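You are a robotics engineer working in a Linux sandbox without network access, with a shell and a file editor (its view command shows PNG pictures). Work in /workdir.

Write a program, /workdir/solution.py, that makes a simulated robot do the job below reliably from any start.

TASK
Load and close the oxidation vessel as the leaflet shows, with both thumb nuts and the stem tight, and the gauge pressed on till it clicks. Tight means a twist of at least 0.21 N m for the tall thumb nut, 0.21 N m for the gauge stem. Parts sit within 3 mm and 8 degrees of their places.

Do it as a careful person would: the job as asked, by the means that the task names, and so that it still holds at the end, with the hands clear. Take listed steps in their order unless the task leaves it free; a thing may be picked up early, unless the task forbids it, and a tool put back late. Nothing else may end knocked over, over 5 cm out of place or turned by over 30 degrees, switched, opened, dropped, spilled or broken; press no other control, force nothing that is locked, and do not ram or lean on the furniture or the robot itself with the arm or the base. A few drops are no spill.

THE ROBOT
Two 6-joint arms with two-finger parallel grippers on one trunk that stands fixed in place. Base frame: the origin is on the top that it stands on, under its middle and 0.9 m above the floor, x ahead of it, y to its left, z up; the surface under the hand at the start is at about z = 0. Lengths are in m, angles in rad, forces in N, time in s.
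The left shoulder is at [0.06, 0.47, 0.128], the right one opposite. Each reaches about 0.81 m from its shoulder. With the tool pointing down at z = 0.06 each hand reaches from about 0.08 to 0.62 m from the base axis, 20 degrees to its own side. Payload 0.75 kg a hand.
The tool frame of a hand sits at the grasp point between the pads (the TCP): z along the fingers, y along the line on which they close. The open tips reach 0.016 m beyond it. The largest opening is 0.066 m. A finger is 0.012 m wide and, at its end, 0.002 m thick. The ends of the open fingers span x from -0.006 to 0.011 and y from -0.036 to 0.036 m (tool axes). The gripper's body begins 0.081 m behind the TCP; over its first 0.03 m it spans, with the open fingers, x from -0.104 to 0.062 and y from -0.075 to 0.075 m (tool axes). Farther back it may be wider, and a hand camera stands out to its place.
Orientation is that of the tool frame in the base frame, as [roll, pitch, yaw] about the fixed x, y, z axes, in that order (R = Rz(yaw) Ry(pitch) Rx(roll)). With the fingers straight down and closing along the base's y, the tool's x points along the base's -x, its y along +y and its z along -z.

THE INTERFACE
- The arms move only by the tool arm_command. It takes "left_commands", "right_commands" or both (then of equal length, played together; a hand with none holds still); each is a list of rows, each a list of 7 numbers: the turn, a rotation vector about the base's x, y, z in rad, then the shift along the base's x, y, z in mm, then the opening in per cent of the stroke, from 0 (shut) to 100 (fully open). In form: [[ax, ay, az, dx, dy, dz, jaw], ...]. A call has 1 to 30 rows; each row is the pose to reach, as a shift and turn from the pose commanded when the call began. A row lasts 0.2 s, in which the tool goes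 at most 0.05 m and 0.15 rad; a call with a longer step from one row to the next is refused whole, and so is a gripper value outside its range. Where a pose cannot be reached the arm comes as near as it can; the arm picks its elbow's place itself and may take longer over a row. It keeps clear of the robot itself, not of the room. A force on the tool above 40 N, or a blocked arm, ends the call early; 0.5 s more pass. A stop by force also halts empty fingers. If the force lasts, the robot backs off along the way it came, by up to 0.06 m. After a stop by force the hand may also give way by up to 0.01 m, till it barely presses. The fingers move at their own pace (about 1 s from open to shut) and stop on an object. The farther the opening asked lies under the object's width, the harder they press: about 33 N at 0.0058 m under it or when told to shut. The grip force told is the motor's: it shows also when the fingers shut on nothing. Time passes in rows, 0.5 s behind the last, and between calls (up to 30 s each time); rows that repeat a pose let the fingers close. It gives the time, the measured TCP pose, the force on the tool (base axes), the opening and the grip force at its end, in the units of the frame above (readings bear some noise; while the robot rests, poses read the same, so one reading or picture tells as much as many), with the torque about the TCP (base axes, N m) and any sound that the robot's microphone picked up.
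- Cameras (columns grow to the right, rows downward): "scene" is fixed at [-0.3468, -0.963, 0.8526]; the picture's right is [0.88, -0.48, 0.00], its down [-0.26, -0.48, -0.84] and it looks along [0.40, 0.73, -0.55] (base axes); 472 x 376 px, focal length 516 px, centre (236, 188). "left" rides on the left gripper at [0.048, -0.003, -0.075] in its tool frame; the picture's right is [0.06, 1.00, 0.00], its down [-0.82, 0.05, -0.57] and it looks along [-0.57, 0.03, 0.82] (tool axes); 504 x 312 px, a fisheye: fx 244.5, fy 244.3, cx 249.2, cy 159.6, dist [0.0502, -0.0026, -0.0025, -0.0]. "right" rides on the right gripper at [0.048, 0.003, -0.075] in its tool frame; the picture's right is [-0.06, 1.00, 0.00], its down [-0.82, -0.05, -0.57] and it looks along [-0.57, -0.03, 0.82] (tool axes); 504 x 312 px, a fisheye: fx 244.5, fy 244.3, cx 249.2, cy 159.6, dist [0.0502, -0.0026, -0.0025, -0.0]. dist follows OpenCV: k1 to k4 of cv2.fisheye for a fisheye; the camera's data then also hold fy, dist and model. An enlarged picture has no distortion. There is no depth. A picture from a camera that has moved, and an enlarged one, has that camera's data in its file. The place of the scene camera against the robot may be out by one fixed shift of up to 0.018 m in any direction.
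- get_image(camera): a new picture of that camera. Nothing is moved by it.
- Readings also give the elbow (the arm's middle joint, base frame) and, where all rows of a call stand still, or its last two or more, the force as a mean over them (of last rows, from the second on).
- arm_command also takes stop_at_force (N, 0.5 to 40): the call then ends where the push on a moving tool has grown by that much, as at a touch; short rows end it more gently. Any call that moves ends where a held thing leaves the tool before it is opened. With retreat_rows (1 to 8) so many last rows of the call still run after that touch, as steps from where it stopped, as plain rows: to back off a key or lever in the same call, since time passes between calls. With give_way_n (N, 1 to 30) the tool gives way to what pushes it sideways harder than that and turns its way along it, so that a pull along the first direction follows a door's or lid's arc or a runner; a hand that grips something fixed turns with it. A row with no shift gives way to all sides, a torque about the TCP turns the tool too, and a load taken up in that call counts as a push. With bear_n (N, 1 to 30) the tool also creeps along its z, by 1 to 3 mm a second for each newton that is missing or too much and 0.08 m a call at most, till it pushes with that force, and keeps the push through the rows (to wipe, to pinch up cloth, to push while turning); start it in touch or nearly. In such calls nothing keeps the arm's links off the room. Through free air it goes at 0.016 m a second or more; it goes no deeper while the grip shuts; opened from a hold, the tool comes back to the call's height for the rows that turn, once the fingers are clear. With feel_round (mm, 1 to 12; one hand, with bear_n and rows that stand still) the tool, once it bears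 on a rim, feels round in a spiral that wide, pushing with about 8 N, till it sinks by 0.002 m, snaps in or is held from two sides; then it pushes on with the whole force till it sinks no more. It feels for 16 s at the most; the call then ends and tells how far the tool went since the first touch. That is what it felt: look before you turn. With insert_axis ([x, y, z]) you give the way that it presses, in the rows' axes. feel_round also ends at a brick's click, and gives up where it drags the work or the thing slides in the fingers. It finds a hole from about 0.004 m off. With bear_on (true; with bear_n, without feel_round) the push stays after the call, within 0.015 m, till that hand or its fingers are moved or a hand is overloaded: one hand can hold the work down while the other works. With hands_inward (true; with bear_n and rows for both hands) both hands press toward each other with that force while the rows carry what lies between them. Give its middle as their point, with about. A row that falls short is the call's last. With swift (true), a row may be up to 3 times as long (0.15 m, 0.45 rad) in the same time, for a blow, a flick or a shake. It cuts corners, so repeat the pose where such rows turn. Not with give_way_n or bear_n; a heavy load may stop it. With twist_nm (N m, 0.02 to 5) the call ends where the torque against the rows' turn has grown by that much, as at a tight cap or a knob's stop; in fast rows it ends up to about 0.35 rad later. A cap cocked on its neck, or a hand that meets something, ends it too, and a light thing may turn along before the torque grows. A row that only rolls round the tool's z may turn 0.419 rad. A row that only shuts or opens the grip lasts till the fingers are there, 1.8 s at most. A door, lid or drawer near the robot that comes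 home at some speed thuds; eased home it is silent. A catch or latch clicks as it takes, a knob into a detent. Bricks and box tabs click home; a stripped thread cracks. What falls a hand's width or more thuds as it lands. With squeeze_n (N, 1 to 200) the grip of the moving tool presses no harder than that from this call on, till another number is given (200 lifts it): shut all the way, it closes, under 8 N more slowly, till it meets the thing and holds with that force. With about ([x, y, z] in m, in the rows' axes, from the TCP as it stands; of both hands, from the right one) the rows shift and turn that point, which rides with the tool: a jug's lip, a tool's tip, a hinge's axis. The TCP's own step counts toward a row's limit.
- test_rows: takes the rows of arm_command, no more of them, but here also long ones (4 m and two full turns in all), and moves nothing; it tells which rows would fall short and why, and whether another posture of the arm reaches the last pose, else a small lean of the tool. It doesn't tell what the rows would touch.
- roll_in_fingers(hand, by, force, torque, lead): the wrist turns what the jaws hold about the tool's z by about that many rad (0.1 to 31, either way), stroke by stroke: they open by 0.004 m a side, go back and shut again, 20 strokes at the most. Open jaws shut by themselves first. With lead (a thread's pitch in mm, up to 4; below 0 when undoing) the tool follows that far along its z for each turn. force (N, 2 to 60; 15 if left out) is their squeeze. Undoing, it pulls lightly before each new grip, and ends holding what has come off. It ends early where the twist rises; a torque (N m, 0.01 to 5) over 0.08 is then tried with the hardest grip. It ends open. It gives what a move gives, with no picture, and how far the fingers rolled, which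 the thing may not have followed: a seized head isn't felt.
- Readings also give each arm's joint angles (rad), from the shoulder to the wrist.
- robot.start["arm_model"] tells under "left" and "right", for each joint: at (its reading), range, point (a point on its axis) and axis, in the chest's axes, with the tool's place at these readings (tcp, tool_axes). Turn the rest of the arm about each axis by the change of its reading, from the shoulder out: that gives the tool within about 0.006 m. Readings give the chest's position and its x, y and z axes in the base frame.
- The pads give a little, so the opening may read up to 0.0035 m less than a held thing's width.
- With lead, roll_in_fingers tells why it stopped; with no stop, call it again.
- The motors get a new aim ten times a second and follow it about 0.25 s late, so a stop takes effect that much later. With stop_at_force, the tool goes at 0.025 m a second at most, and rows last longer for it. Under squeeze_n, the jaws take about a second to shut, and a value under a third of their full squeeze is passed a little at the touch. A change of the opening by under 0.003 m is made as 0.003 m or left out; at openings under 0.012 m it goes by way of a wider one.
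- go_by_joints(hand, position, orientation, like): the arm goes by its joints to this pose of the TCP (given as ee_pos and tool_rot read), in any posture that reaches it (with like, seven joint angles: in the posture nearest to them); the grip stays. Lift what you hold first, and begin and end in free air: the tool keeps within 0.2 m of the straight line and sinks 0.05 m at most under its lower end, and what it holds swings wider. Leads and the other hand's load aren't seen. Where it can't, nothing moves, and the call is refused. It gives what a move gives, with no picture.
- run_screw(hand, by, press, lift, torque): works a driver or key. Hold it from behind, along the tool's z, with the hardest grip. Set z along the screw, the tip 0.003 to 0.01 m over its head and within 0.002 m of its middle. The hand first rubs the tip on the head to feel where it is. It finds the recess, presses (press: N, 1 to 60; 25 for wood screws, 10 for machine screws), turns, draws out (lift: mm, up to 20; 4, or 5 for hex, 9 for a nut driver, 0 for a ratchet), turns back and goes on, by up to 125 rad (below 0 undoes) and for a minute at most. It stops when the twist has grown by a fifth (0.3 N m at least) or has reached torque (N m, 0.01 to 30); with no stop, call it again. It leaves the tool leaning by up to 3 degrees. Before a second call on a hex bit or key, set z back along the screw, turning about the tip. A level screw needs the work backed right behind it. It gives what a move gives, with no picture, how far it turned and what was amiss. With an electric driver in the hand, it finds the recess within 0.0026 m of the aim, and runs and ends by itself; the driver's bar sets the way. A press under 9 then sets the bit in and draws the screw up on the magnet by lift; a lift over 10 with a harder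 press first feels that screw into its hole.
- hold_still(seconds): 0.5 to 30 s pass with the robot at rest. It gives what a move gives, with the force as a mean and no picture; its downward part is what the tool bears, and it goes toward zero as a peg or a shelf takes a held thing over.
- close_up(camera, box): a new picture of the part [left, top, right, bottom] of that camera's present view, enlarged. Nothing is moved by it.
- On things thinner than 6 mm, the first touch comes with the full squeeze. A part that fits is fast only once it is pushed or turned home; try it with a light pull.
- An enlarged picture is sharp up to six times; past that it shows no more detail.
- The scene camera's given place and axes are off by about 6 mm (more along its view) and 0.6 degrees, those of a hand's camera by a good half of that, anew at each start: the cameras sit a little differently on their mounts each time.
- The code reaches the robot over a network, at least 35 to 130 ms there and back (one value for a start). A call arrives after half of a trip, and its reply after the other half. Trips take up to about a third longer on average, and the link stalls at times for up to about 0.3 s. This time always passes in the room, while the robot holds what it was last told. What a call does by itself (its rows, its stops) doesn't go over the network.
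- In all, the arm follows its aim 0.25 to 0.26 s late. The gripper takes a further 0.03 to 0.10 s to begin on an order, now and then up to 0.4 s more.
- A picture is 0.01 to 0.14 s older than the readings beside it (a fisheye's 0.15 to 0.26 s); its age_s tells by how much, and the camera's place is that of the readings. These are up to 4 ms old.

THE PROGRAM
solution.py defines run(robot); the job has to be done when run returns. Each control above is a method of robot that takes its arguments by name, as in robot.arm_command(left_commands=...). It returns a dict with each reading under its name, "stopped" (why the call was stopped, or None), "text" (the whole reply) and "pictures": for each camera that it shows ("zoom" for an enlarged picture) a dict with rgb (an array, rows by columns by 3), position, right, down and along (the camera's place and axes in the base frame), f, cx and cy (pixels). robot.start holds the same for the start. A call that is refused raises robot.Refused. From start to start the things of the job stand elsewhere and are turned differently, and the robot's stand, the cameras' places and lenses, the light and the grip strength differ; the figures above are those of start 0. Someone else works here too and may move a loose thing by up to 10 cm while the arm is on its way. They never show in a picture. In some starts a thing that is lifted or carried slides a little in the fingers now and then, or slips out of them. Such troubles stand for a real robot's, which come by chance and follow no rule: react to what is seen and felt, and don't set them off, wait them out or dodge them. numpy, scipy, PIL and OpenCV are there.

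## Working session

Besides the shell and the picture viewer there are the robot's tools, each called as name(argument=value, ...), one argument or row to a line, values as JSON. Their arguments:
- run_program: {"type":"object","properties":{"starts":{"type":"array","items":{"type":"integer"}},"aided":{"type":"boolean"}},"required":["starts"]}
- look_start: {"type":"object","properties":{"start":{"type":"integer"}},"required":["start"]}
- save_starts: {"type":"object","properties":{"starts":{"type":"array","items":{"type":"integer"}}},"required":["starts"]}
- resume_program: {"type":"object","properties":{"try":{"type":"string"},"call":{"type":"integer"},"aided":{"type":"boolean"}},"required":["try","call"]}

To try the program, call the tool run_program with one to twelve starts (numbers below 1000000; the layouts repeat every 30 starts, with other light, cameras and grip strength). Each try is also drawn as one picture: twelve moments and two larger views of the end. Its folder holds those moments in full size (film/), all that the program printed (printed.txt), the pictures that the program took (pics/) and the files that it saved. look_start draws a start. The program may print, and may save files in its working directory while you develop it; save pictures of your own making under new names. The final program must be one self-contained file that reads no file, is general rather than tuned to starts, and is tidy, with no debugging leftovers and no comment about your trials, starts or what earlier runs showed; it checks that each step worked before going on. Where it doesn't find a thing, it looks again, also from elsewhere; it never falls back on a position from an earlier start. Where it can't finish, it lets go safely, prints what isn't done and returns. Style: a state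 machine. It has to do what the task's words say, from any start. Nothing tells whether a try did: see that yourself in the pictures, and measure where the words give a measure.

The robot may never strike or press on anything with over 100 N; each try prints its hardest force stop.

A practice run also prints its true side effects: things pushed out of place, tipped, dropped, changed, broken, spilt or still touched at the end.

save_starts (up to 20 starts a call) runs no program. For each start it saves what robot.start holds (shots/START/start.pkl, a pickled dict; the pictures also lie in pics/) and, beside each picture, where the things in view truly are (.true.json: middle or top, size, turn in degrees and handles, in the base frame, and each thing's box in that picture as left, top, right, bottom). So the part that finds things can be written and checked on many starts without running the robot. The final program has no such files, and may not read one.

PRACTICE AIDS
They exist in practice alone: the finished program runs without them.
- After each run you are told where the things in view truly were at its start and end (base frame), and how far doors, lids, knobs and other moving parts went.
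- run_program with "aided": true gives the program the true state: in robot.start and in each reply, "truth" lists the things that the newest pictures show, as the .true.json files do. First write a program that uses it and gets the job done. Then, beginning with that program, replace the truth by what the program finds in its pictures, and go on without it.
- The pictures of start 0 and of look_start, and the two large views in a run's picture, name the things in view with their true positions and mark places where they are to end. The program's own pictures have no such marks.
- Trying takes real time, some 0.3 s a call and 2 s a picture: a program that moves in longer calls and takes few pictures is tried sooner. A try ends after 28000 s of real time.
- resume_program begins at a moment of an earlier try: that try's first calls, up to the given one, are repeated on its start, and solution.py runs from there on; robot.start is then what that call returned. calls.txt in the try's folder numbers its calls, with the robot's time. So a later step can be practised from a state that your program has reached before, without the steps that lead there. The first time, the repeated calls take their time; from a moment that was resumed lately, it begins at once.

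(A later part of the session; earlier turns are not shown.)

```bash
cd /workdir; ls; ls src dev exp notes notes/src_v1; wc -l src/*
```

```text
cal
dev
exp
notes
pics
runs
shots
solution.py
src
start0
view
dev:
a1.py
ba1.py
ba2.py
base.py
base2.py
build.py
dims.py
em1.py
fing.py
hand.py
kin.py
lib.py
mont.py
show.py
sv.py
t_find.py
t_plan.py
vis0.py
vis1.py

exp:
e1.py
e10.py
e11.py
e2.py
e3.py
e4.py
e5.py
e6.py
e7.py
e8.py
e9.py
hooks.py

notes:
src_v1

notes/src_v1:
00_head.py
10_shape.py
20_vision.py
30_arm.py
40_room.py
50_survey.py
55_find.py
60_job.py

src:
00_head.py
10_shape.py
20_vision.py
30_arm.py
40_room.py
45_parts.py
50_survey.py
55_find.py
60_scene.py
70_plan.py
   98 src/00_head.py
  129 src/10_shape.py
  225 src/20_vision.py
  247 src/30_arm.py
  126 src/40_room.py
   75 src/45_parts.py
   23 src/50_survey.py
   95 src/55_find.py
  154 src/60_scene.py
  125 src/70_plan.py
 1297 total
```

```bash
cd /workdir; cat src/00_head.py src/10_shape.py
```

```text
"""Loads and closes the oxidation vessel.

The hand cameras find every part by fitting its known shape to the edges in a
picture. The arms are calibrated against the finger tips and the bolted-down
vessel. A state machine then takes the parts one by one, in the leaflet's
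order, through find, grasp, place and check.

Lengths are in metres, except in the shape tables, which are in millimetres.
"""
import functools
import itertools

import cv2
import numpy as np
from scipy.optimize import least_squares
from scipy.spatial.transform import Rotation

MM = 0.001
UP = np.array([0.0, 0.0, 1.0])


# ---------------------------------------------------------------- geometry

def turn(vector):
    """Rotation matrix of a rotation vector."""
    return cv2.Rodrigues(np.asarray(vector, float))[0]


def turn_vector(matrix):
    return Rotation.from_matrix(matrix).as_rotvec()


def unit(v):
    return v / (np.linalg.norm(v, axis=-1, keepdims=True) + 1e-12)


def wrap(angle, period=2 * np.pi):
    return (angle + period / 2) % period - period / 2


def swing(a, b):
    """Shortest rotation that takes direction a to direction b."""
    axis = np.cross(a, b)
    return turn(unit(axis) * np.arctan2(np.linalg.norm(axis), a @ b))


class Pose:
    """A place p and an orientation R."""

    def __init__(self, p=(0, 0, 0), R=None):
        self.p = np.array(p, float)
        self.R = np.eye(3) if R is None else np.array(R, float)

    def __matmul__(self, other):
        return Pose(self.at(other.p), self.R @ other.R)

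    def at(self, points):
        """Points of this frame, in the outer frame."""
        return np.asarray(points) @ self.R.T + self.p

    def local(self, points):
        """Points of the outer frame, in this frame."""
        return (np.asarray(points) - self.p) @ self.R

    def inverse(self):
        return Pose(-self.p @ self.R, self.R.T)

    def moved(self, shift, spin=(0, 0, 0), about=None):
        """This pose turned about a point (its own by default), then shifted."""
        about = self.p if about is None else about
        S = turn(spin)
        return Pose(about + S @ (self.p - about) + shift, S @ self.R)

    def up(self, height):
        return Pose(self.p + height * UP, self.R)

    @property
    def axis(self):
        return self.R[:, 2]

    @property
    def yaw(self):
        return np.arctan2(self.R[1, 0] - self.R[0, 1], self.R[0, 0] + self.R[1, 1])

    @property
    def lean(self):
        return np.arccos(np.clip(self.R[2, 2], -1, 1))


def upright(p, yaw=0.0):
    return Pose(p, turn(yaw * UP))


def hand_turn(yaw, tilt=0.0, roll=0.0):
    """Fingers down, camera facing the heading yaw; a positive tilt raises the camera."""
    return turn(yaw * UP) @ np.diag([-1.0, 1.0, -1.0]) @ turn([0, tilt, 0]) @ turn([roll, 0, 0])


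# ------------------------------------------------------------------ shapes

PLAIN, WARM, BLUE, BLACK, WHITE, DULL, SHINY, CLEAR = range(8)
WARMTH = np.array([0, 1, -1, 0, 0, 0, 0])
DARKNESS = np.array([0, 0, 0, 1, 0, 0, 0])
# For each colour, against the table's: the least brightness and warmth, and the most.
LOOKS = np.array([[[0.45, -0.07], [3, 0.07]], [[0, 0.15], [3, 1]], [[0.2, -1], [0.88, -0.02]],
                  [[0, -0.07], [0.38, 0.07]], [[0.9, -0.02], [3, 0.05]], [[0.42, -0.04], [0.74, 0.04]],
                  [[0.72, -0.07], [3, 0.05]]])


def body(colour, *profile, at=(0, 0), edges=True):
    """A solid of revolution: its outline as radius, height, radius, height, ..."""
    return colour, np.reshape(profile, (-1, 2)) * MM, np.array(at) * MM, edges


class Shape:
    """A part made of solids of revolution whose axes run along its z."""

    def __init__(self, *bodies):
        self.bodies = bodies
        faces, rims, sides, drums = [], [], [], []
        for colour, outline, (x, y), edges in bodies:
            for (r0, z0), (r1, z1) in zip(outline, outline[1:]):
                faces.append((x, y, r0, z0, r1, z1 + 1e-6 * (z0 == z1), colour))
                if r0 == r1 and z1 > z0:
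                    drums.append((x, y, r0, z0, z1 + 1.5 * MM * (z1 - z0 > 4 * MM)))
                    if edges and z1 - z0 > 3 * MM:
                        sides.append((x, y, r0, z0, z1))
            rims += [(x, y, r, z) for r, z in outline if edges and r > 0]
        self.faces = np.array([face for face in faces if face[-1] != CLEAR])
        self.drums = np.array(drums)
        self.rims = np.array(sorted(set(rims))).reshape(-1, 4)
        self.sides = np.array(sides).reshape(-1, 5)
        x, y, r0, z0, r1, z1, _ = np.array(faces).T
        self.height = max(z0.max(), z1.max())
        self.radius = (np.hypot(x, y) + np.maximum(r0, r1)).max()
        self.middle = np.array([0, 0, self.height / 2])
        self.size = np.hypot(self.radius, self.height / 2)

    def plus(self, other, pose):
        """This part with another one fixed to it, upright at the given pose."""
        return Shape(*self.bodies, *[(colour, outline + [0, pose.p[2]], pose.at([*at, 0])[:2], edges)
                                     for colour, outline, at, edges in other.bodies])

    def distance(self, points):
        """How far each point lies outside the part."""
        x, y, r, z0, z1 = self.drums.T
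        px, py, pz = points.T[:, :, None]
        out, over = np.hypot(px - x, py - y) - r, np.maximum(z0 - pz, pz - z1)
        return (np.hypot(np.maximum(out, 0), np.maximum(over, 0)) + np.minimum(np.maximum(out, over), 0)).min(1)

    def skin(self):
        """A few points all over the part."""
        a = np.linspace(0, 2 * np.pi, 10, endpoint=False)
        return np.vstack([np.c_[x + r * np.cos(a), y + r * np.sin(a), np.full(10, z)]
                          for x, y, r, z0, z1 in self.drums for z in (z0, z1)])

    def edges(self, eye, step):
        """Points on the rims and outlines as seen from eye, and their directions."""
        points, along = [], []
        for x, y, r, z in self.rims:
            count = max(10, int(2 * np.pi * r / step))
            a = 2 * np.pi * (np.arange(count) + 0.5) / count
            points.append(np.c_[x + r * np.cos(a), y + r * np.sin(a), np.full(count, z)])
            along.append(np.c_[-np.sin(a), np.cos(a), np.zeros(count)])
        for x, y, r, z0, z1 in self.sides:
            away = np.hypot(eye[0] - x, eye[1] - y)
            if away > 1.05 * r:
                count = max(3, int((z1 - z0) / step))
                z = z0 + (z1 - z0) * (np.arange(count) + 0.5) / count
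                for side in (1, -1):
                    a = np.arctan2(eye[1] - y, eye[0] - x) + side * np.arccos(r / away)
                    points.append(np.c_[np.full(count, x + r * np.cos(a)),
                                        np.full(count, y + r * np.sin(a)), z])
                    along.append(np.tile(UP, (count, 1)))
        return np.vstack(points), np.vstack(along)

    def cast(self, eye, rays):
        """How far each ray from eye runs till it meets the part, and the colour there."""
        x, y, r0, z0, r1, z1, colour = self.faces.T
        slope = (r1 - r0) / (z1 - z0)
        dx, dy, dz = rays.T[:, :, None]
        ex, ey, er, dr = eye[0] - x, eye[1] - y, r0 + slope * (eye[2] - z0), slope * dz
        a = dx * dx + dy * dy - dr * dr
        b = ex * dx + ey * dy - er * dr
        square = (er * dx - ex * dr) ** 2 + (er * dy - ey * dr) ** 2 - (ex * dy - ey * dx) ** 2
        root = np.sqrt(np.maximum(square, 0))
        depth = np.full(a.shape, np.inf)
        for t in ((-b - root) / a, (-b + root) / a):
            share = (eye[2] + t * dz - z0) / (z1 - z0)
            depth = np.where((square > 0) & (t > 0) & (share >= 0) & (share <= 1) & (t < depth), t, depth)
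        nearest = depth.min(1)
        return nearest, np.where(np.isfinite(nearest), colour[depth.argmin(1)], PLAIN).astype(int)


def washer(colour, inner, outer, thick, at=(0, 0)):
    return body(colour, inner, 0, outer, 0, outer, thick, inner, thick, inner, 0, at=at)


def ears(bottom, top):
    """The tapered arms from the middle out to the studs; they only hide what is behind them."""
    return [body(PLAIN, 0, bottom, r, bottom, r, top, 0, top, at=(side * x, 0), edges=False)
            for side in (1, -1) for x, r in ((38, 13), (50, 10.5))]


STUD = 62
VESSEL = Shape(
    body(PLAIN, 51.8, 0, 51.8, 7.2, 30, 7.2, 30, 80),
    body(PLAIN, 30, 80, 30.9, 80, 30.9, 87.9, 24.9, 87.9, 23.7, 86.7, 23.7, 20, 0, 20),
    *[body(PLAIN, 0, 78, 11.8, 78, 11.8, 87.9, 3.8, 87.9, 3.8, 110, 0, 110, at=(x, 0)) for x in (STUD, -STUD)],
    *[body(PLAIN, 4.1, 7.2, 4.1, 9.4, 0, 9.4, at=at) for at in itertools.product((30.5, -30.5), repeat=2)],
    *ears(81, 87))
LINER = Shape(body(BLUE, 23.1, 71.7, 23.1, 77.4), body(CLEAR, 23, 0, 23, 84, 20.5, 84))
COIL = Shape(body(WARM, 16.3, 1, 18.8, 1, 18.8, 73, 16.3, 73, 16.3, 1))
COVER = Shape(body(WHITE, 0, 0, 20, 0, 20, 3.2, edges=False),
              body(WHITE, 0, 3.2, 23, 3.2, 23, 8, 22, 9, 7.5, 9, 7.5, 15.5, 6, 17, 0, 17))
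SPRING = Shape(body(DULL, 9.2, 1, 11.2, 1, 11.2, 15, 9.2, 15, 9.2, 1))
RING = Shape(washer(BLACK, 23.8, 29.5, 3))
HEAD = Shape(body(PLAIN, 0, 0, 31, 0, 31, 8, 28, 8, 28, 38, 26, 40, 4.7, 40, 4.7, 49.3, 4, 50, 0, 50),
             *[washer(PLAIN, 4.72, 12, 8, at=(x, 0)) for x in (STUD, -STUD)], *ears(0, 7.5))
WASHER = Shape(washer(SHINY, 4.8, 10, 2))
NUT = Shape(body(WARM, 4.2, 20, 4.2, 1, 5.4, 0, 7.8, 0, 7.8, 26.2),
            body(BLACK, 7.8, 26.2, 13.9, 26.2, 13.9, 38.6, 12.5, 40, 0, 40))
GASKET = Shape(washer(WARM, 5.4, 12, 2))
STEM = Shape(body(DULL, 0, 0, 13.8, 0, 13.8, 16, 6, 16, 6, 44),
             body(WARM, 6, 44, 9.25, 44, 9.25, 61, 5.5, 61, 4.1, 59.5, 4.1, 49))
GAUGE = Shape(body(WARM, 0, 0, 3.6, 0, 3.6, 19.5), body(PLAIN, 0, 19.5, 26, 19.5, 26, 36.8, 23.8, 38.5),
              body(WHITE, 23.8, 38.5, 0, 38.5), body(BLACK, 1.85, 38.5, 1.85, 39, 0, 39))
```

```bash
cd /workdir; cat src/20_vision.py src/30_arm.py
```

```text
# ------------------------------------------------------------------ vision

BORDER = 56


class View:
    """An undistorted picture, the camera's pose, and where the fingers hide it."""

    def __init__(self, picture, camera, fingers=()):
        self.rgb, self.camera, self.f = picture["rgb"], camera, picture["f"]
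        self.centre = np.array([picture["cx"], picture["cy"]]) - 0.5
        rgb = cv2.GaussianBlur(self.rgb.astype(np.float32), (0, 0), 0.8)
        tone = np.sqrt(rgb * 255 + 400)
        warmth = 200 * (rgb[..., 0] - rgb[..., 2]) / (rgb[..., 0] + rgb[..., 2] + 40)
        self.layers = np.dstack([tone, warmth])
        self.free = np.zeros(rgb.shape[:2], np.uint8)
        self.free[7:-7, 7:-7] = 1
        self.slopes = {}
        for corners in fingers:
            self.hide(corners)

    def hide(self, corners):
        """Leaves out of account what the solid with these corners covers."""
        hull = cv2.convexHull(np.round(self.pixel(corners)).astype(np.int32))
        cv2.fillConvexPoly(self.free, hull, 0)
        cv2.polylines(self.free, [hull], True, 0, 7)
        self.slopes = {}

    def paint(self):
        """Brightness and warmth of each pixel, against the table's."""
        some = self.rgb[self.free > 0][::20].astype(np.float32)
        ranked = some[np.argsort(some.sum(1))]
        rgb = self.rgb / (np.median(ranked[int(0.45 * len(some)):int(0.85 * len(some))], 0) + 1)
        return np.dstack([rgb.mean(2), (rgb[..., 0] - rgb[..., 2]) / (rgb[..., 0] + rgb[..., 2] + 0.2)])

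    def pixel(self, points):
        v = self.camera.local(points)
        return self.centre + self.f * v[..., :2] / np.maximum(v[..., 2:], 0.005)

    def ray(self, pixels):
        a = (np.asarray(pixels, float) - self.centre) / self.f
        return unit(np.concatenate([a, np.ones(a.shape[:-1] + (1,))], -1) @ self.camera.R.T)

    def on_level(self, pixels, height):
        ray = self.ray(pixels)
        return self.camera.p + ray * (height - self.camera.p[2]) / ray[..., 2:]

    def sees(self, pixels):
        i = np.clip(np.round(pixels), 0, np.array(self.free.shape[::-1]) - 1).astype(int)
        return self.free[i[..., 1], i[..., 0]] > 0

    def sample(self, pixels):
        grid = np.asarray(pixels, np.float32)
        return cv2.remap(self.layers, grid[..., 0], grid[..., 1], cv2.INTER_LINEAR,
                         borderMode=cv2.BORDER_REPLICATE)

    def edge_maps(self, shrink):
        if shrink not in self.slopes:
            small = cv2.resize(self.layers, None, fx=1 / shrink, fy=1 / shrink, interpolation=cv2.INTER_AREA)
            free = cv2.resize(self.free, small.shape[1::-1], interpolation=cv2.INTER_NEAREST)
            maps = cv2.GaussianBlur(edge_maps(small) * free[..., None], (0, 0), 1.0)
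            self.slopes[shrink] = cv2.copyMakeBorder(maps, *[BORDER] * 4, cv2.BORDER_CONSTANT)
        return self.slopes[shrink]


def edge_maps(layers):
    """Six maps: edge direction (as a double angle), rise of warmth, rise of brightness."""
    gx, gy = (cv2.Sobel(layers, cv2.CV_32F, *order) / 8 for order in ((1, 0), (0, 1)))
    xx, xy, yy = ((a[..., :3] * b[..., :3]).mean(2) for a, b in ((gx, gx), (gx, gy), (gy, gy)))
    plain = 1 / (xx + yy + 3.0 ** 2)
    warm = 1 / np.sqrt(gx[..., 3] ** 2 + gy[..., 3] ** 2 + 8.0 ** 2)
    lx, ly = gx[..., :3].mean(2), gy[..., :3].mean(2)
    light = 1 / np.sqrt(lx ** 2 + ly ** 2 + 10.0 ** 2)
    return np.dstack([(xx - yy) * plain, 2 * xy * plain, gx[..., 3] * warm, gy[..., 3] * warm,
                      lx * light, ly * light])


class Outline:
    """The edges that a shape should show in a view, with the colour step across each."""

    def __init__(self, view, shape, pose, others=(), spacing=4.0, margin=0):
        eye = view.camera.p
        grain = np.linalg.norm(pose.at(shape.middle) - eye) / view.f
        local, along = shape.edges(pose.local(eye), spacing * grain)
        points = pose.at(local)
        pixels = view.pixel(points)
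        along = unit(view.pixel(pose.at(local + 1e-4 * along)) - pixels)
        normal = np.c_[along[:, 1], -along[:, 0]]
        keep = (abs(pixels - 252) < 252 + margin).all(1) if margin else view.sees(pixels)
        local, points, pixels, normal = local[keep], points[keep], pixels[keep], normal[keep]
        rays = view.ray(np.vstack([pixels + 0.8 * normal, pixels - 0.8 * normal]))
        depth, colour = shape.cast(pose.local(eye), rays @ pose.R)
        for other, place in others:
            nearer, its = other.cast(place.local(eye), rays @ place.R)
            depth, colour = np.minimum(depth, nearer), np.where(nearer < depth, its, colour)
        depth, colour = depth.reshape(2, -1), colour.reshape(2, -1)
        keep = depth.max(0) > np.linalg.norm(points - eye, axis=1) - 0.4 * MM - 1.5 * grain
        self.local, self.pixels, self.normal = local[keep], pixels[keep], normal[keep]
        self.warm = np.sign(WARMTH[colour[0]] - WARMTH[colour[1]])[keep]
        self.light = (DARKNESS[colour[1]] - DARKNESS[colour[0]])[keep] * (self.warm == 0)
        self.weight = np.where((self.warm != 0) | (self.light != 0), 2.0, 1.0)

    def weights(self):
        """What each point wants to see in the six edge maps."""
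        nx, ny = self.normal.T
        return np.c_[nx * nx - ny * ny, 2 * nx * ny, 2 * self.warm[:, None] * self.normal,
                     1.5 * self.light[:, None] * self.normal].astype(np.float32)

    def best_shift(self, view, reach):
        """The shift in the picture, of up to reach pixels, that lays most points on edges."""
        shrink = 2 if reach < 70 else 3
        w = int(reach / shrink) + 1
        maps = view.edge_maps(shrink)
        skip = 1 + len(self.pixels) // 160
        total = np.zeros((2 * w + 1, 2 * w + 1), np.float32)
        corners = np.floor((self.pixels[::skip] + 0.5) / shrink).astype(int) + BORDER - w
        for (x, y), wants in zip(corners, self.weights()[::skip]):
            total += maps[y:y + 2 * w + 1, x:x + 2 * w + 1] @ wants
        y, x = np.unravel_index(total.argmax(), total.shape)
        return (np.array([x, y]) - w) * shrink, total.max() / self.weight[::skip].sum()


def nearest_edges(view, pixels, normal, warm, light, reach):
    """For each point, how far along its normal the likeliest edge lies, and how clear it is."""
    steps = np.arange(-reach - 1, reach + 1.01, 0.5)
    line = pixels[:, None] + normal[:, None] * steps[:, None]
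    aside = 1.3 * np.c_[-normal[:, 1], normal[:, 0]][:, None]
    values = sum(view.sample(line + k * aside) for k in (-1, 0, 1)) / 3
    rise, steps = values[:, 2:] - values[:, :-2], steps[1:-1]
    plain = np.linalg.norm(rise[..., :3], axis=2) / np.sqrt(3)
    signed = np.maximum(0.7 * warm[:, None] * rise[..., 3] + 0.6 * light[:, None] * rise[..., :3].mean(2), 0)
    strength = np.where(((warm != 0) | (light != 0))[:, None], signed + 0.1 * plain, plain)
    peak = np.zeros_like(strength)
    inner = strength[:, 1:-1]
    peak[:, 1:-1] = inner * ((inner >= strength[:, :-2]) & (inner > strength[:, 2:]))
    best = (peak / (peak + 8) * np.exp(-0.5 * (steps / (0.6 * reach)) ** 2)).argmax(1).clip(1, len(steps) - 2)
    rows = np.arange(len(pixels))
    a, b, c = (strength[rows, best + k] for k in (-1, 0, 1))
    offset = steps[best] + 0.5 * np.clip(0.5 * (a - c) / (a - 2 * b + c - 1e-9), -1, 1)
    return offset, np.clip((peak[rows, best] - 1.2) / 4, 0, 1)


class Fit:
    """A shape's pose in a view. quality is the share of its edges that were found."""

    def __init__(self, pose, quality=0.0, count=0, cost=0.0):
        self.pose, self.quality, self.count, self.cost = pose, quality, count, cost


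def refine(view, shape, pose, guess, stiffness, others, reaches):
    """Moves a pose onto the nearest edges; stiffness ties it to the guess."""
    pivot = guess.at(shape.middle)
    for reach in reaches:
        seen = Outline(view, shape, pose, others)
        if len(seen.pixels) < 12:
            return Fit(guess)
        offset, clear = nearest_edges(view, seen.pixels, seen.normal, seen.warm, seen.light, reach)
        target = seen.pixels + seen.normal * offset[:, None]
        for _ in range(3):
            points, middle = pose.at(seen.local), pose.at(shape.middle)
            v = view.camera.local(points)
            miss = ((view.pixel(points) - target) * seen.normal).sum(1)
            pull = np.c_[seen.normal, -(seen.normal * v[:, :2]).sum(1) / v[:, 2]] * (view.f / v[:, 2:])
            pull = pull @ view.camera.R.T
            J = np.c_[pull, np.cross(points - middle, pull)]
            w = 0.15 * clear * seen.weight / (1 + (miss / max(0.5, reach / 4)) ** 2)
            off = np.r_[middle - pivot, turn_vector(pose.R @ guess.R.T)]
            step = -np.linalg.solve(J.T @ (J * w[:, None]) + stiffness, J.T @ (w * miss) + stiffness @ off)
            pose = pose.moved(step[:3], step[3:], middle)
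    found = clear * np.exp(-0.5 * (miss / (0.6 + view.f / 3000)) ** 2)
    return Fit(pose, found @ seen.weight / seen.weight.sum(), len(found), off @ stiffness @ off)


def spread(shift, spin, axes=np.eye(3)):
    """Stiffness of a guess that is good to so many metres and radians along the given axes."""
    out = np.zeros((6, 6))
    out[:3, :3] = axes @ np.diag(np.broadcast_to(shift, 3) ** -2.0) @ axes.T
    out[3:, 3:] = axes @ np.diag(np.broadcast_to(spin, 3) ** -2.0) @ axes.T
    return out


def fit(view, shape, guesses, stiffness, others=(), tries=4):
    """The pose near one of the guesses at which the shape best matches the view."""
    starts = []
    loose = np.linalg.inv(stiffness)[:3, :3]
    for guess in guesses:
        sight = guess.at(shape.middle) - view.camera.p
        distance, way = np.linalg.norm(sight), unit(sight)
        across = np.eye(3) - np.outer(way, way)
        reach = 2.5 * np.sqrt(np.linalg.eigvalsh(across @ loose @ across)[-1]) * view.f / distance
        deep = 1 / np.sqrt(way @ stiffness[:3, :3] @ way)
        notch = 2.5 * distance ** 2 / (view.f * shape.size)
        notches = min(4, int(2.2 * deep / notch))
        for k in range(-notches, notches + 1):
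            pose = guess.moved(way * k * max(notch, 0.5 * deep))
            seen = Outline(view, shape, pose, others, 6.0)
            if len(seen.pixels) >= 10:
                shift, score = seen.best_shift(view, np.clip(reach, 4, 150))
                middle = pose.at(shape.middle)
                ray = view.ray(view.pixel(middle) + shift)
                length = (ray @ stiffness[:3, :3] @ (middle - view.camera.p)) / (ray @ stiffness[:3, :3] @ ray)
                starts.append((score, pose.moved(view.camera.p + ray * length - middle), guess))
    starts.sort(key=lambda s: -s[0])
    fits = [refine(view, shape, pose, guess, stiffness, others, (6, 4, 3, 2, 2))
            for _, pose, guess in starts[:tries]]
    return max(fits, key=lambda f: f.quality - 0.002 * f.cost, default=Fit(guesses[0]))


def likeness(view, shape, pose, others=()):
    """How well the picture's colours suit the shape's, from 0 to 1."""
    outline = view.pixel(pose.at(shape.skin()))
    pixels = np.stack(np.meshgrid(*np.linspace(outline.min(0), outline.max(0), 36).T), -1).reshape(-1, 2)
    pixels = pixels[view.sees(pixels)]
    rays, eye = view.ray(pixels), view.camera.p
    depth, colour = shape.cast(pose.local(eye), rays @ pose.R)
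    for other, place in others:
        depth[other.cast(place.local(eye), rays @ place.R)[0] < depth] = np.inf
    seen, colour = view.paint[tuple(pixels[depth < np.inf].round().astype(int).T[::-1])], colour[depth < np.inf]
    suits = 1.0
    for one in np.flatnonzero(np.bincount(colour) > max(6, 0.06 * len(colour))):
        middle = np.median(seen[colour == one], 0)
        off = (middle - np.clip(middle, *LOOKS[one])) / [0.1, 0.04]
        suits /= 1 + off @ off
    return suits
# --------------------------------------------------------------------- arm

TOOL = np.array([[0.0, 0, 1], [0, 1, 0], [-1, 0, 0]])
LOWEST = np.array([-2.9, 0.22, 0.3, -1.9, 0.3, -2.88])
HIGHEST = np.array([2.9, 2.6, 2.75, 1.9, 2.13, 2.88])
PLAY = np.array([6, 11, 6, 3.5, 3.5, 8]) * 0.001


class Linkage:
    """Kinematics: heading, shoulder, elbow, forearm roll, wrist pitch, wrist roll."""

    def __init__(self, model, chest):
        points = np.array(model["point"])
        self.shoulder = points[1] + chest
        self.upper = np.linalg.norm(points[3] - points[1])
        self.fore = np.linalg.norm(points[5] - points[3])
        self.hand = np.linalg.norm(model["tcp"] - points[5])

    def elbow(self, q):
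        return self.shoulder + self.upper * turn(q[0] * UP) @ [np.cos(q[1]), 0, np.sin(q[1])]

    def pose(self, q):
        R = turn(q[0] * UP) @ turn([0, q[2] - q[1], 0])
        wrist = self.elbow(q) + self.fore * R[:, 0]
        R = R @ turn([q[3], 0, 0]) @ turn([0, q[4], 0]) @ turn([q[5], 0, 0]) @ TOOL
        return Pose(wrist + self.hand * R[:, 2], R)

    def joints(self, pose):
        w = pose.p - self.hand * pose.axis - self.shoulder
        a, b = self.upper, self.fore
        bend = np.arccos(np.clip((w @ w - a * a - b * b) / (2 * a * b), -1, 1))
        heading = np.arctan2(w[1], w[0])
        lift = np.arctan2(w[2], np.hypot(w[0], w[1])) + np.arctan2(b * np.sin(bend), a + b * np.cos(bend))
        M = (turn(heading * UP) @ turn([0, bend - lift, 0])).T @ pose.R @ TOOL.T
        return np.array([heading, lift, bend, np.arctan2(M[1, 0], -M[2, 0]),
                         np.arccos(np.clip(M[0, 0], -1, 1)), np.arctan2(M[0, 1], M[0, 2])])


def finger_points(opening, levels):
    """Corners of both fingers' cross-sections at the given z of the tool frame."""
    back = (15.5 * MM - np.array(levels) * MM)[:, None]
    section = np.array([[8.6, 0], [3.8, 0], [-1.1, 0], [-1.1, 2.1], [3.8, 2.1], [8.6, 2.1]]) * MM
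    growth = np.array([[0.2, 0.1], [0, 0.1], [-0.36, 0.1], [-0.3, 0.42], [0, 0.42], [0.2, 0.42]])
    x, y = (section + back[..., None] * growth).reshape(-1, 2).T
    z = np.repeat(np.array(levels) * MM, len(section))
    return [np.c_[x, side * (y + opening / 2), z] for side in (1, -1)]


def box_points(xs, ys, zs):
    sides = [np.linspace(a, b, 2 + int((b - a) / 22)) * MM for a, b in (xs, ys, zs)]
    return np.array(list(itertools.product(*sides)))


HAND_BODY = np.vstack([box_points((-30, 36), (-75, 75), (-105, -72)), box_points((40, 64), (-14, 14), (-95, -68)),
                       box_points((-104, -40), (-26, 26), (-150, -95)), box_points((-35, 35), (-35, 35), (-230, -120))])


def told_camera(picture):
    axes = np.array([picture["right"], picture["down"], picture["along"]]).T
    return Pose(picture["position"], Rotation.from_matrix(axes).as_matrix())


class Trouble(Exception):
    """A step cannot go on as planned."""


class Arm:
    """One arm with its gripper and camera. All poses are true ones, as far as calibrated."""

    def __init__(self, robot, side):
        self.robot, self.side, self.sign = robot, side, 1 if side == "left" else -1
        self.links = Linkage(robot.start["arm_model"][side], robot.start["chest position"])
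        self.read(robot.start)
        self.lens = {key: robot.start["pictures"][side][key] for key in ("f", "cx", "cy", "dist")}
        self.mount = self.told_mount = Pose(np.array([47.9, -2.85 * self.sign, -74.3]) * MM, Rotation.from_euler(
            "xyz", [-0.6125, 0.0007, np.pi / 2 - 0.06 * self.sign]).as_matrix())
        self.errors = np.zeros(9)
        self.aim, self.slack = self.q, np.zeros(6)
        self.jaw = 100.0

    def read(self, reply):
        self.reply = reply
        turned = Rotation.from_euler("xyz", reply[self.side + "_tool_rot"]).as_matrix()
        self.q = self.links.joints(Pose(reply[self.side + "_ee_pos"], turned))
        self.opening = reply[self.side + "_grip_width"]
        return reply

    @property
    def pose(self):
        return self.links.pose(self.q + self.errors[:6])

    @property
    def aimed(self):
        """Where the tool would be if nothing held it back."""
        return self.links.pose(self.aim + self.errors[:6])

    def camera(self, q, errors):
        """The camera's pose, given the errors of the joint readings and of its mount's angles."""
        return self.links.pose(q + errors[:6]) @ self.mount.moved(0, errors[6:])

    def joints(self, pose):
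        return self.links.joints(pose) - self.errors[:6]

    def reaches(self, pose, spare=0.0):
        q = self.joints(pose)
        return bool(np.all((q > LOWEST + spare) & (q < HIGHEST - spare)))

    def nearest(self, pose):
        """The pose itself, or the one next to it that the joints allow."""
        return self.links.pose(np.clip(self.joints(pose), LOWEST - 0.04, HIGHEST + 0.04) + self.errors[:6])

    def path(self, start, goal, step, spin, straight=True):
        """Poses from start to goal, along a straight line or as if the joints moved evenly."""
        a, b = self.links.joints(start), self.links.joints(goal)
        marks = [self.links.pose(q) for q in np.linspace(a, b, 5)]
        count = 1 + int(4 * max(max(np.linalg.norm(y.p - x.p) / step, np.linalg.norm(turn_vector(y.R @ x.R.T)) / spin)
                                for x, y in zip(marks, marks[1:])))
        shares = np.arange(1, count + 1) / count
        poses = [self.links.pose(a + (b - a) * t) for t in shares]
        if not straight:
            return poses
        spun = turn_vector(goal.R @ start.R.T)
        steady = np.linalg.norm(spun) < 0.2 and abs(b[5] - a[5]) < 3
        return [Pose(start.p + (goal.p - start.p) * t, turn(spun * t) @ start.R if steady else pose.R)
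                for t, pose in zip(shares, poses)]

    def order(self, q):
        """What the motors must be told for the joints to rest at q, against weight and friction."""
        forearm = np.cos(q[2] - q[1])
        return q + PLAY * self.slack + [0, 0.024 * np.cos(q[1]) + 0.006 * forearm, -0.01 * forearm, 0, 0, 0]

    def send(self, orders, **options):
        """Sends joint orders as rows, the first being the one in force; False if the robot stopped early."""
        here, *poses = map(self.links.pose, orders)
        rows = [[*turn_vector(pose.R @ here.R.T).tolist(), *((pose.p - here.p) / MM).tolist(), self.jaw]
                for pose in poses]
        self.read(self.robot.arm_command(**{self.side + "_commands": rows}, **options))
        if self.reply["stopped"]:
            self.aim = self.q
        return not self.reply["stopped"]

    def follow(self, poses, trust=1.0, rest=0, **options):
        """Runs through the poses; False if the robot stopped early.

        trust is the share of the final miss that later moves make up for: none where the tool may touch.
        """
        orders = [self.order(self.aim)]
        for q in map(self.joints, poses):
            self.slack, self.aim = np.clip(self.slack + (q - self.aim) / 0.003, -1, 1), q
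            a, b = self.links.pose(orders[-1]), self.links.pose(self.order(q))
            parts = 1 + int(max(np.linalg.norm(b.p - a.p) / 0.047, np.linalg.norm(turn_vector(b.R @ a.R.T)) / 0.138))
            orders += list(np.linspace(orders[-1], self.order(q), parts + 1)[1:])
        orders += orders[-1:] * rest
        if not all(self.send(orders[first:first + 31], **options) for first in range(0, len(orders) - 1, 30)):
            return False
        self.aim = self.aim + trust * (self.q - self.aim)
        return True

    def move(self, goal, speed=0.15, **options):
        return self.follow(self.path(self.aimed, goal, 0.2 * speed, 0.125), **options)

    def lead_in(self, goal):
        """The last poses before a goal. Coming the same way each time, the joints stick the same way."""
        back = 0.012 * UP + 0.007 * unit(np.cross(UP, goal.p - self.links.shoulder))
        return [goal.moved(back * share) for share in (1, 1, 0.93, 0.8, 0.62, 0.42, 0.23, 0.08, 0)]

    def approach(self, goal, within, tries=4, point=(0, 0, 0)):
        """Backs off a little and comes down on the goal, till a point of the tool is right over its place."""
        poses = self.lead_in(goal)
        for k in range(tries):
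            self.follow(self.path(self.aimed, poses[0], 0.01, 0.1)[:-1] + poses, 1 / (1 + k), rest=1)
            miss = goal.at(point) - self.pose.at(point)
            log("   approach", miss * 1000)
            if np.linalg.norm(miss * [1, 1, 0.12]) < within * (1 + 0.15 * k):
                break

    def push(self, shift, speed=0.04, rest=1, **options):
        """Moves on from where the tool aims, expecting a touch."""
        return self.move(self.aimed.moved(shift), speed, trust=0, rest=rest, **options)

    def spin(self, angle, pace, **options):
        """Rolls the wrist, by pace in each row; gives how far it has turned."""
        start, axis = self.q[5], self.links.pose(self.order(self.aim)).axis
        rows = [[*(axis * part).tolist(), 0, 0, 0, self.jaw] for part in np.linspace(0, angle, 2 + int(abs(angle) / pace))[1:]]
        self.read(self.robot.arm_command(**{self.side + "_commands": rows}, **options))
        self.aim = np.r_[self.aim[:5], self.q[5]]
        self.slack[5] = np.sign(angle)
        return self.q[5] - start

    def open_to(self, width, **options):
        self.jaw = float(np.clip((width + 0.7 * MM) / (0.68 * MM), 0, 100)) if width > 0 else 0.0
        self.send([self.aim] * 2, **options)

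    def snap(self, box):
        """An enlarged picture, with the joint readings and the opening that go with it."""
        picture = self.robot.close_up(camera=self.side, box=[int(edge) for edge in box])["pictures"]["zoom"]
        self.q = self.links.joints(told_camera(picture) @ self.told_mount.inverse())
        return picture, self.q, self.opening

    def view(self, shot):
        picture, q, opening = shot
        tool = self.links.pose(q + self.errors[:6])
        fingers = [tool.at(points) for points in finger_points(opening - 1 * MM, (16, -45))]
        return View(picture, self.camera(q, self.errors), fingers)

    def box_round(self, points, margin):
        """The square of the camera's picture that holds the points."""
        v = self.camera(self.q, self.errors).local(points)
        aside = np.hypot(v[:, 0], v[:, 1]) + 1e-9
        angle = np.arctan2(aside, v[:, 2])
        bent = self.lens["f"] * angle * (1 + self.lens["dist"][0] * angle ** 2)
        pixels = np.clip([self.lens["cx"], self.lens["cy"]] + v[:, :2] * (bent / aside)[:, None], 0, [504, 312])
        half = np.clip(np.ptp(pixels, axis=0).max() / 2 + self.lens["f"] * margin / np.linalg.norm(v, axis=1).min(),
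                       42, 130)
        x, y = np.clip((pixels.min(0) + pixels.max(0)) / 2, half, np.array([504, 312]) - half)
        return x - half, y - half, x + half, y + half

    def look(self, points, margin=0.008):
        return self.view(self.snap(self.box_round(points, margin)))

    def find_camera(self, shots):
        """Sets the camera's place on the hand by the outline of the finger tips, which all shots share."""
        picture, _, opening = shots[0]
        picture = dict(picture, rgb=np.percentile([shot[0]["rgb"] for shot in shots], 75, axis=0))
        corners = np.array([[8.6, 0, 15.5], [-1.1, 0, 15.5], [-12.4, 3.05, -15.8], [8.6, 2.06, 15.5], [15, 15.3, -15.8]])
        corners = corners * MM + [0, opening / 2, 0]
        points, along = [], []
        for side in ([1, 1, 1], [1, -1, 1]):
            for a, b, count, first, last in ((0, 1, 8, 0.15, 0.85), (1, 2, 14, 0.06, 0.7), (3, 4, 14, 0.06, 0.45)):
                way = corners[b] - corners[a]
                points += [(corners[a] + way * t) * side for t in np.linspace(first, last, count)]
                along += [way * side] * count
        points, along, view, shift = np.array(points), np.array(along), View(picture, self.mount), np.zeros(3)
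        for reach in (40, 25, 12, 6, 3, 3):
            pixels = view.pixel(points - shift)
            way = unit(view.pixel(points - shift + 0.01 * along) - pixels)
            normal = np.c_[way[:, 1], -way[:, 0]]
            inside = np.repeat(pixels.reshape(2, -1, 2).mean(1), len(pixels) // 2, 0)
            normal *= np.sign(((pixels - inside) * normal).sum(1))[:, None]
            offset, clear = nearest_edges(view, pixels, normal, np.zeros(len(pixels)), np.ones(len(pixels)), reach)
            found = pixels + normal * offset[:, None]
            best = least_squares(lambda s: ((view.pixel(points - s * MM) - found) * normal).sum(1) * clear,
                                 shift / MM, loss="cauchy", f_scale=reach / 4)
            shift = best.x * MM
        if np.mean((abs(best.fun) < 1.5) & (clear > 0.5)) < 0.6:
            raise Trouble("the %s camera does not show the finger tips" % self.side)
        self.mount = self.mount.moved(shift)
```

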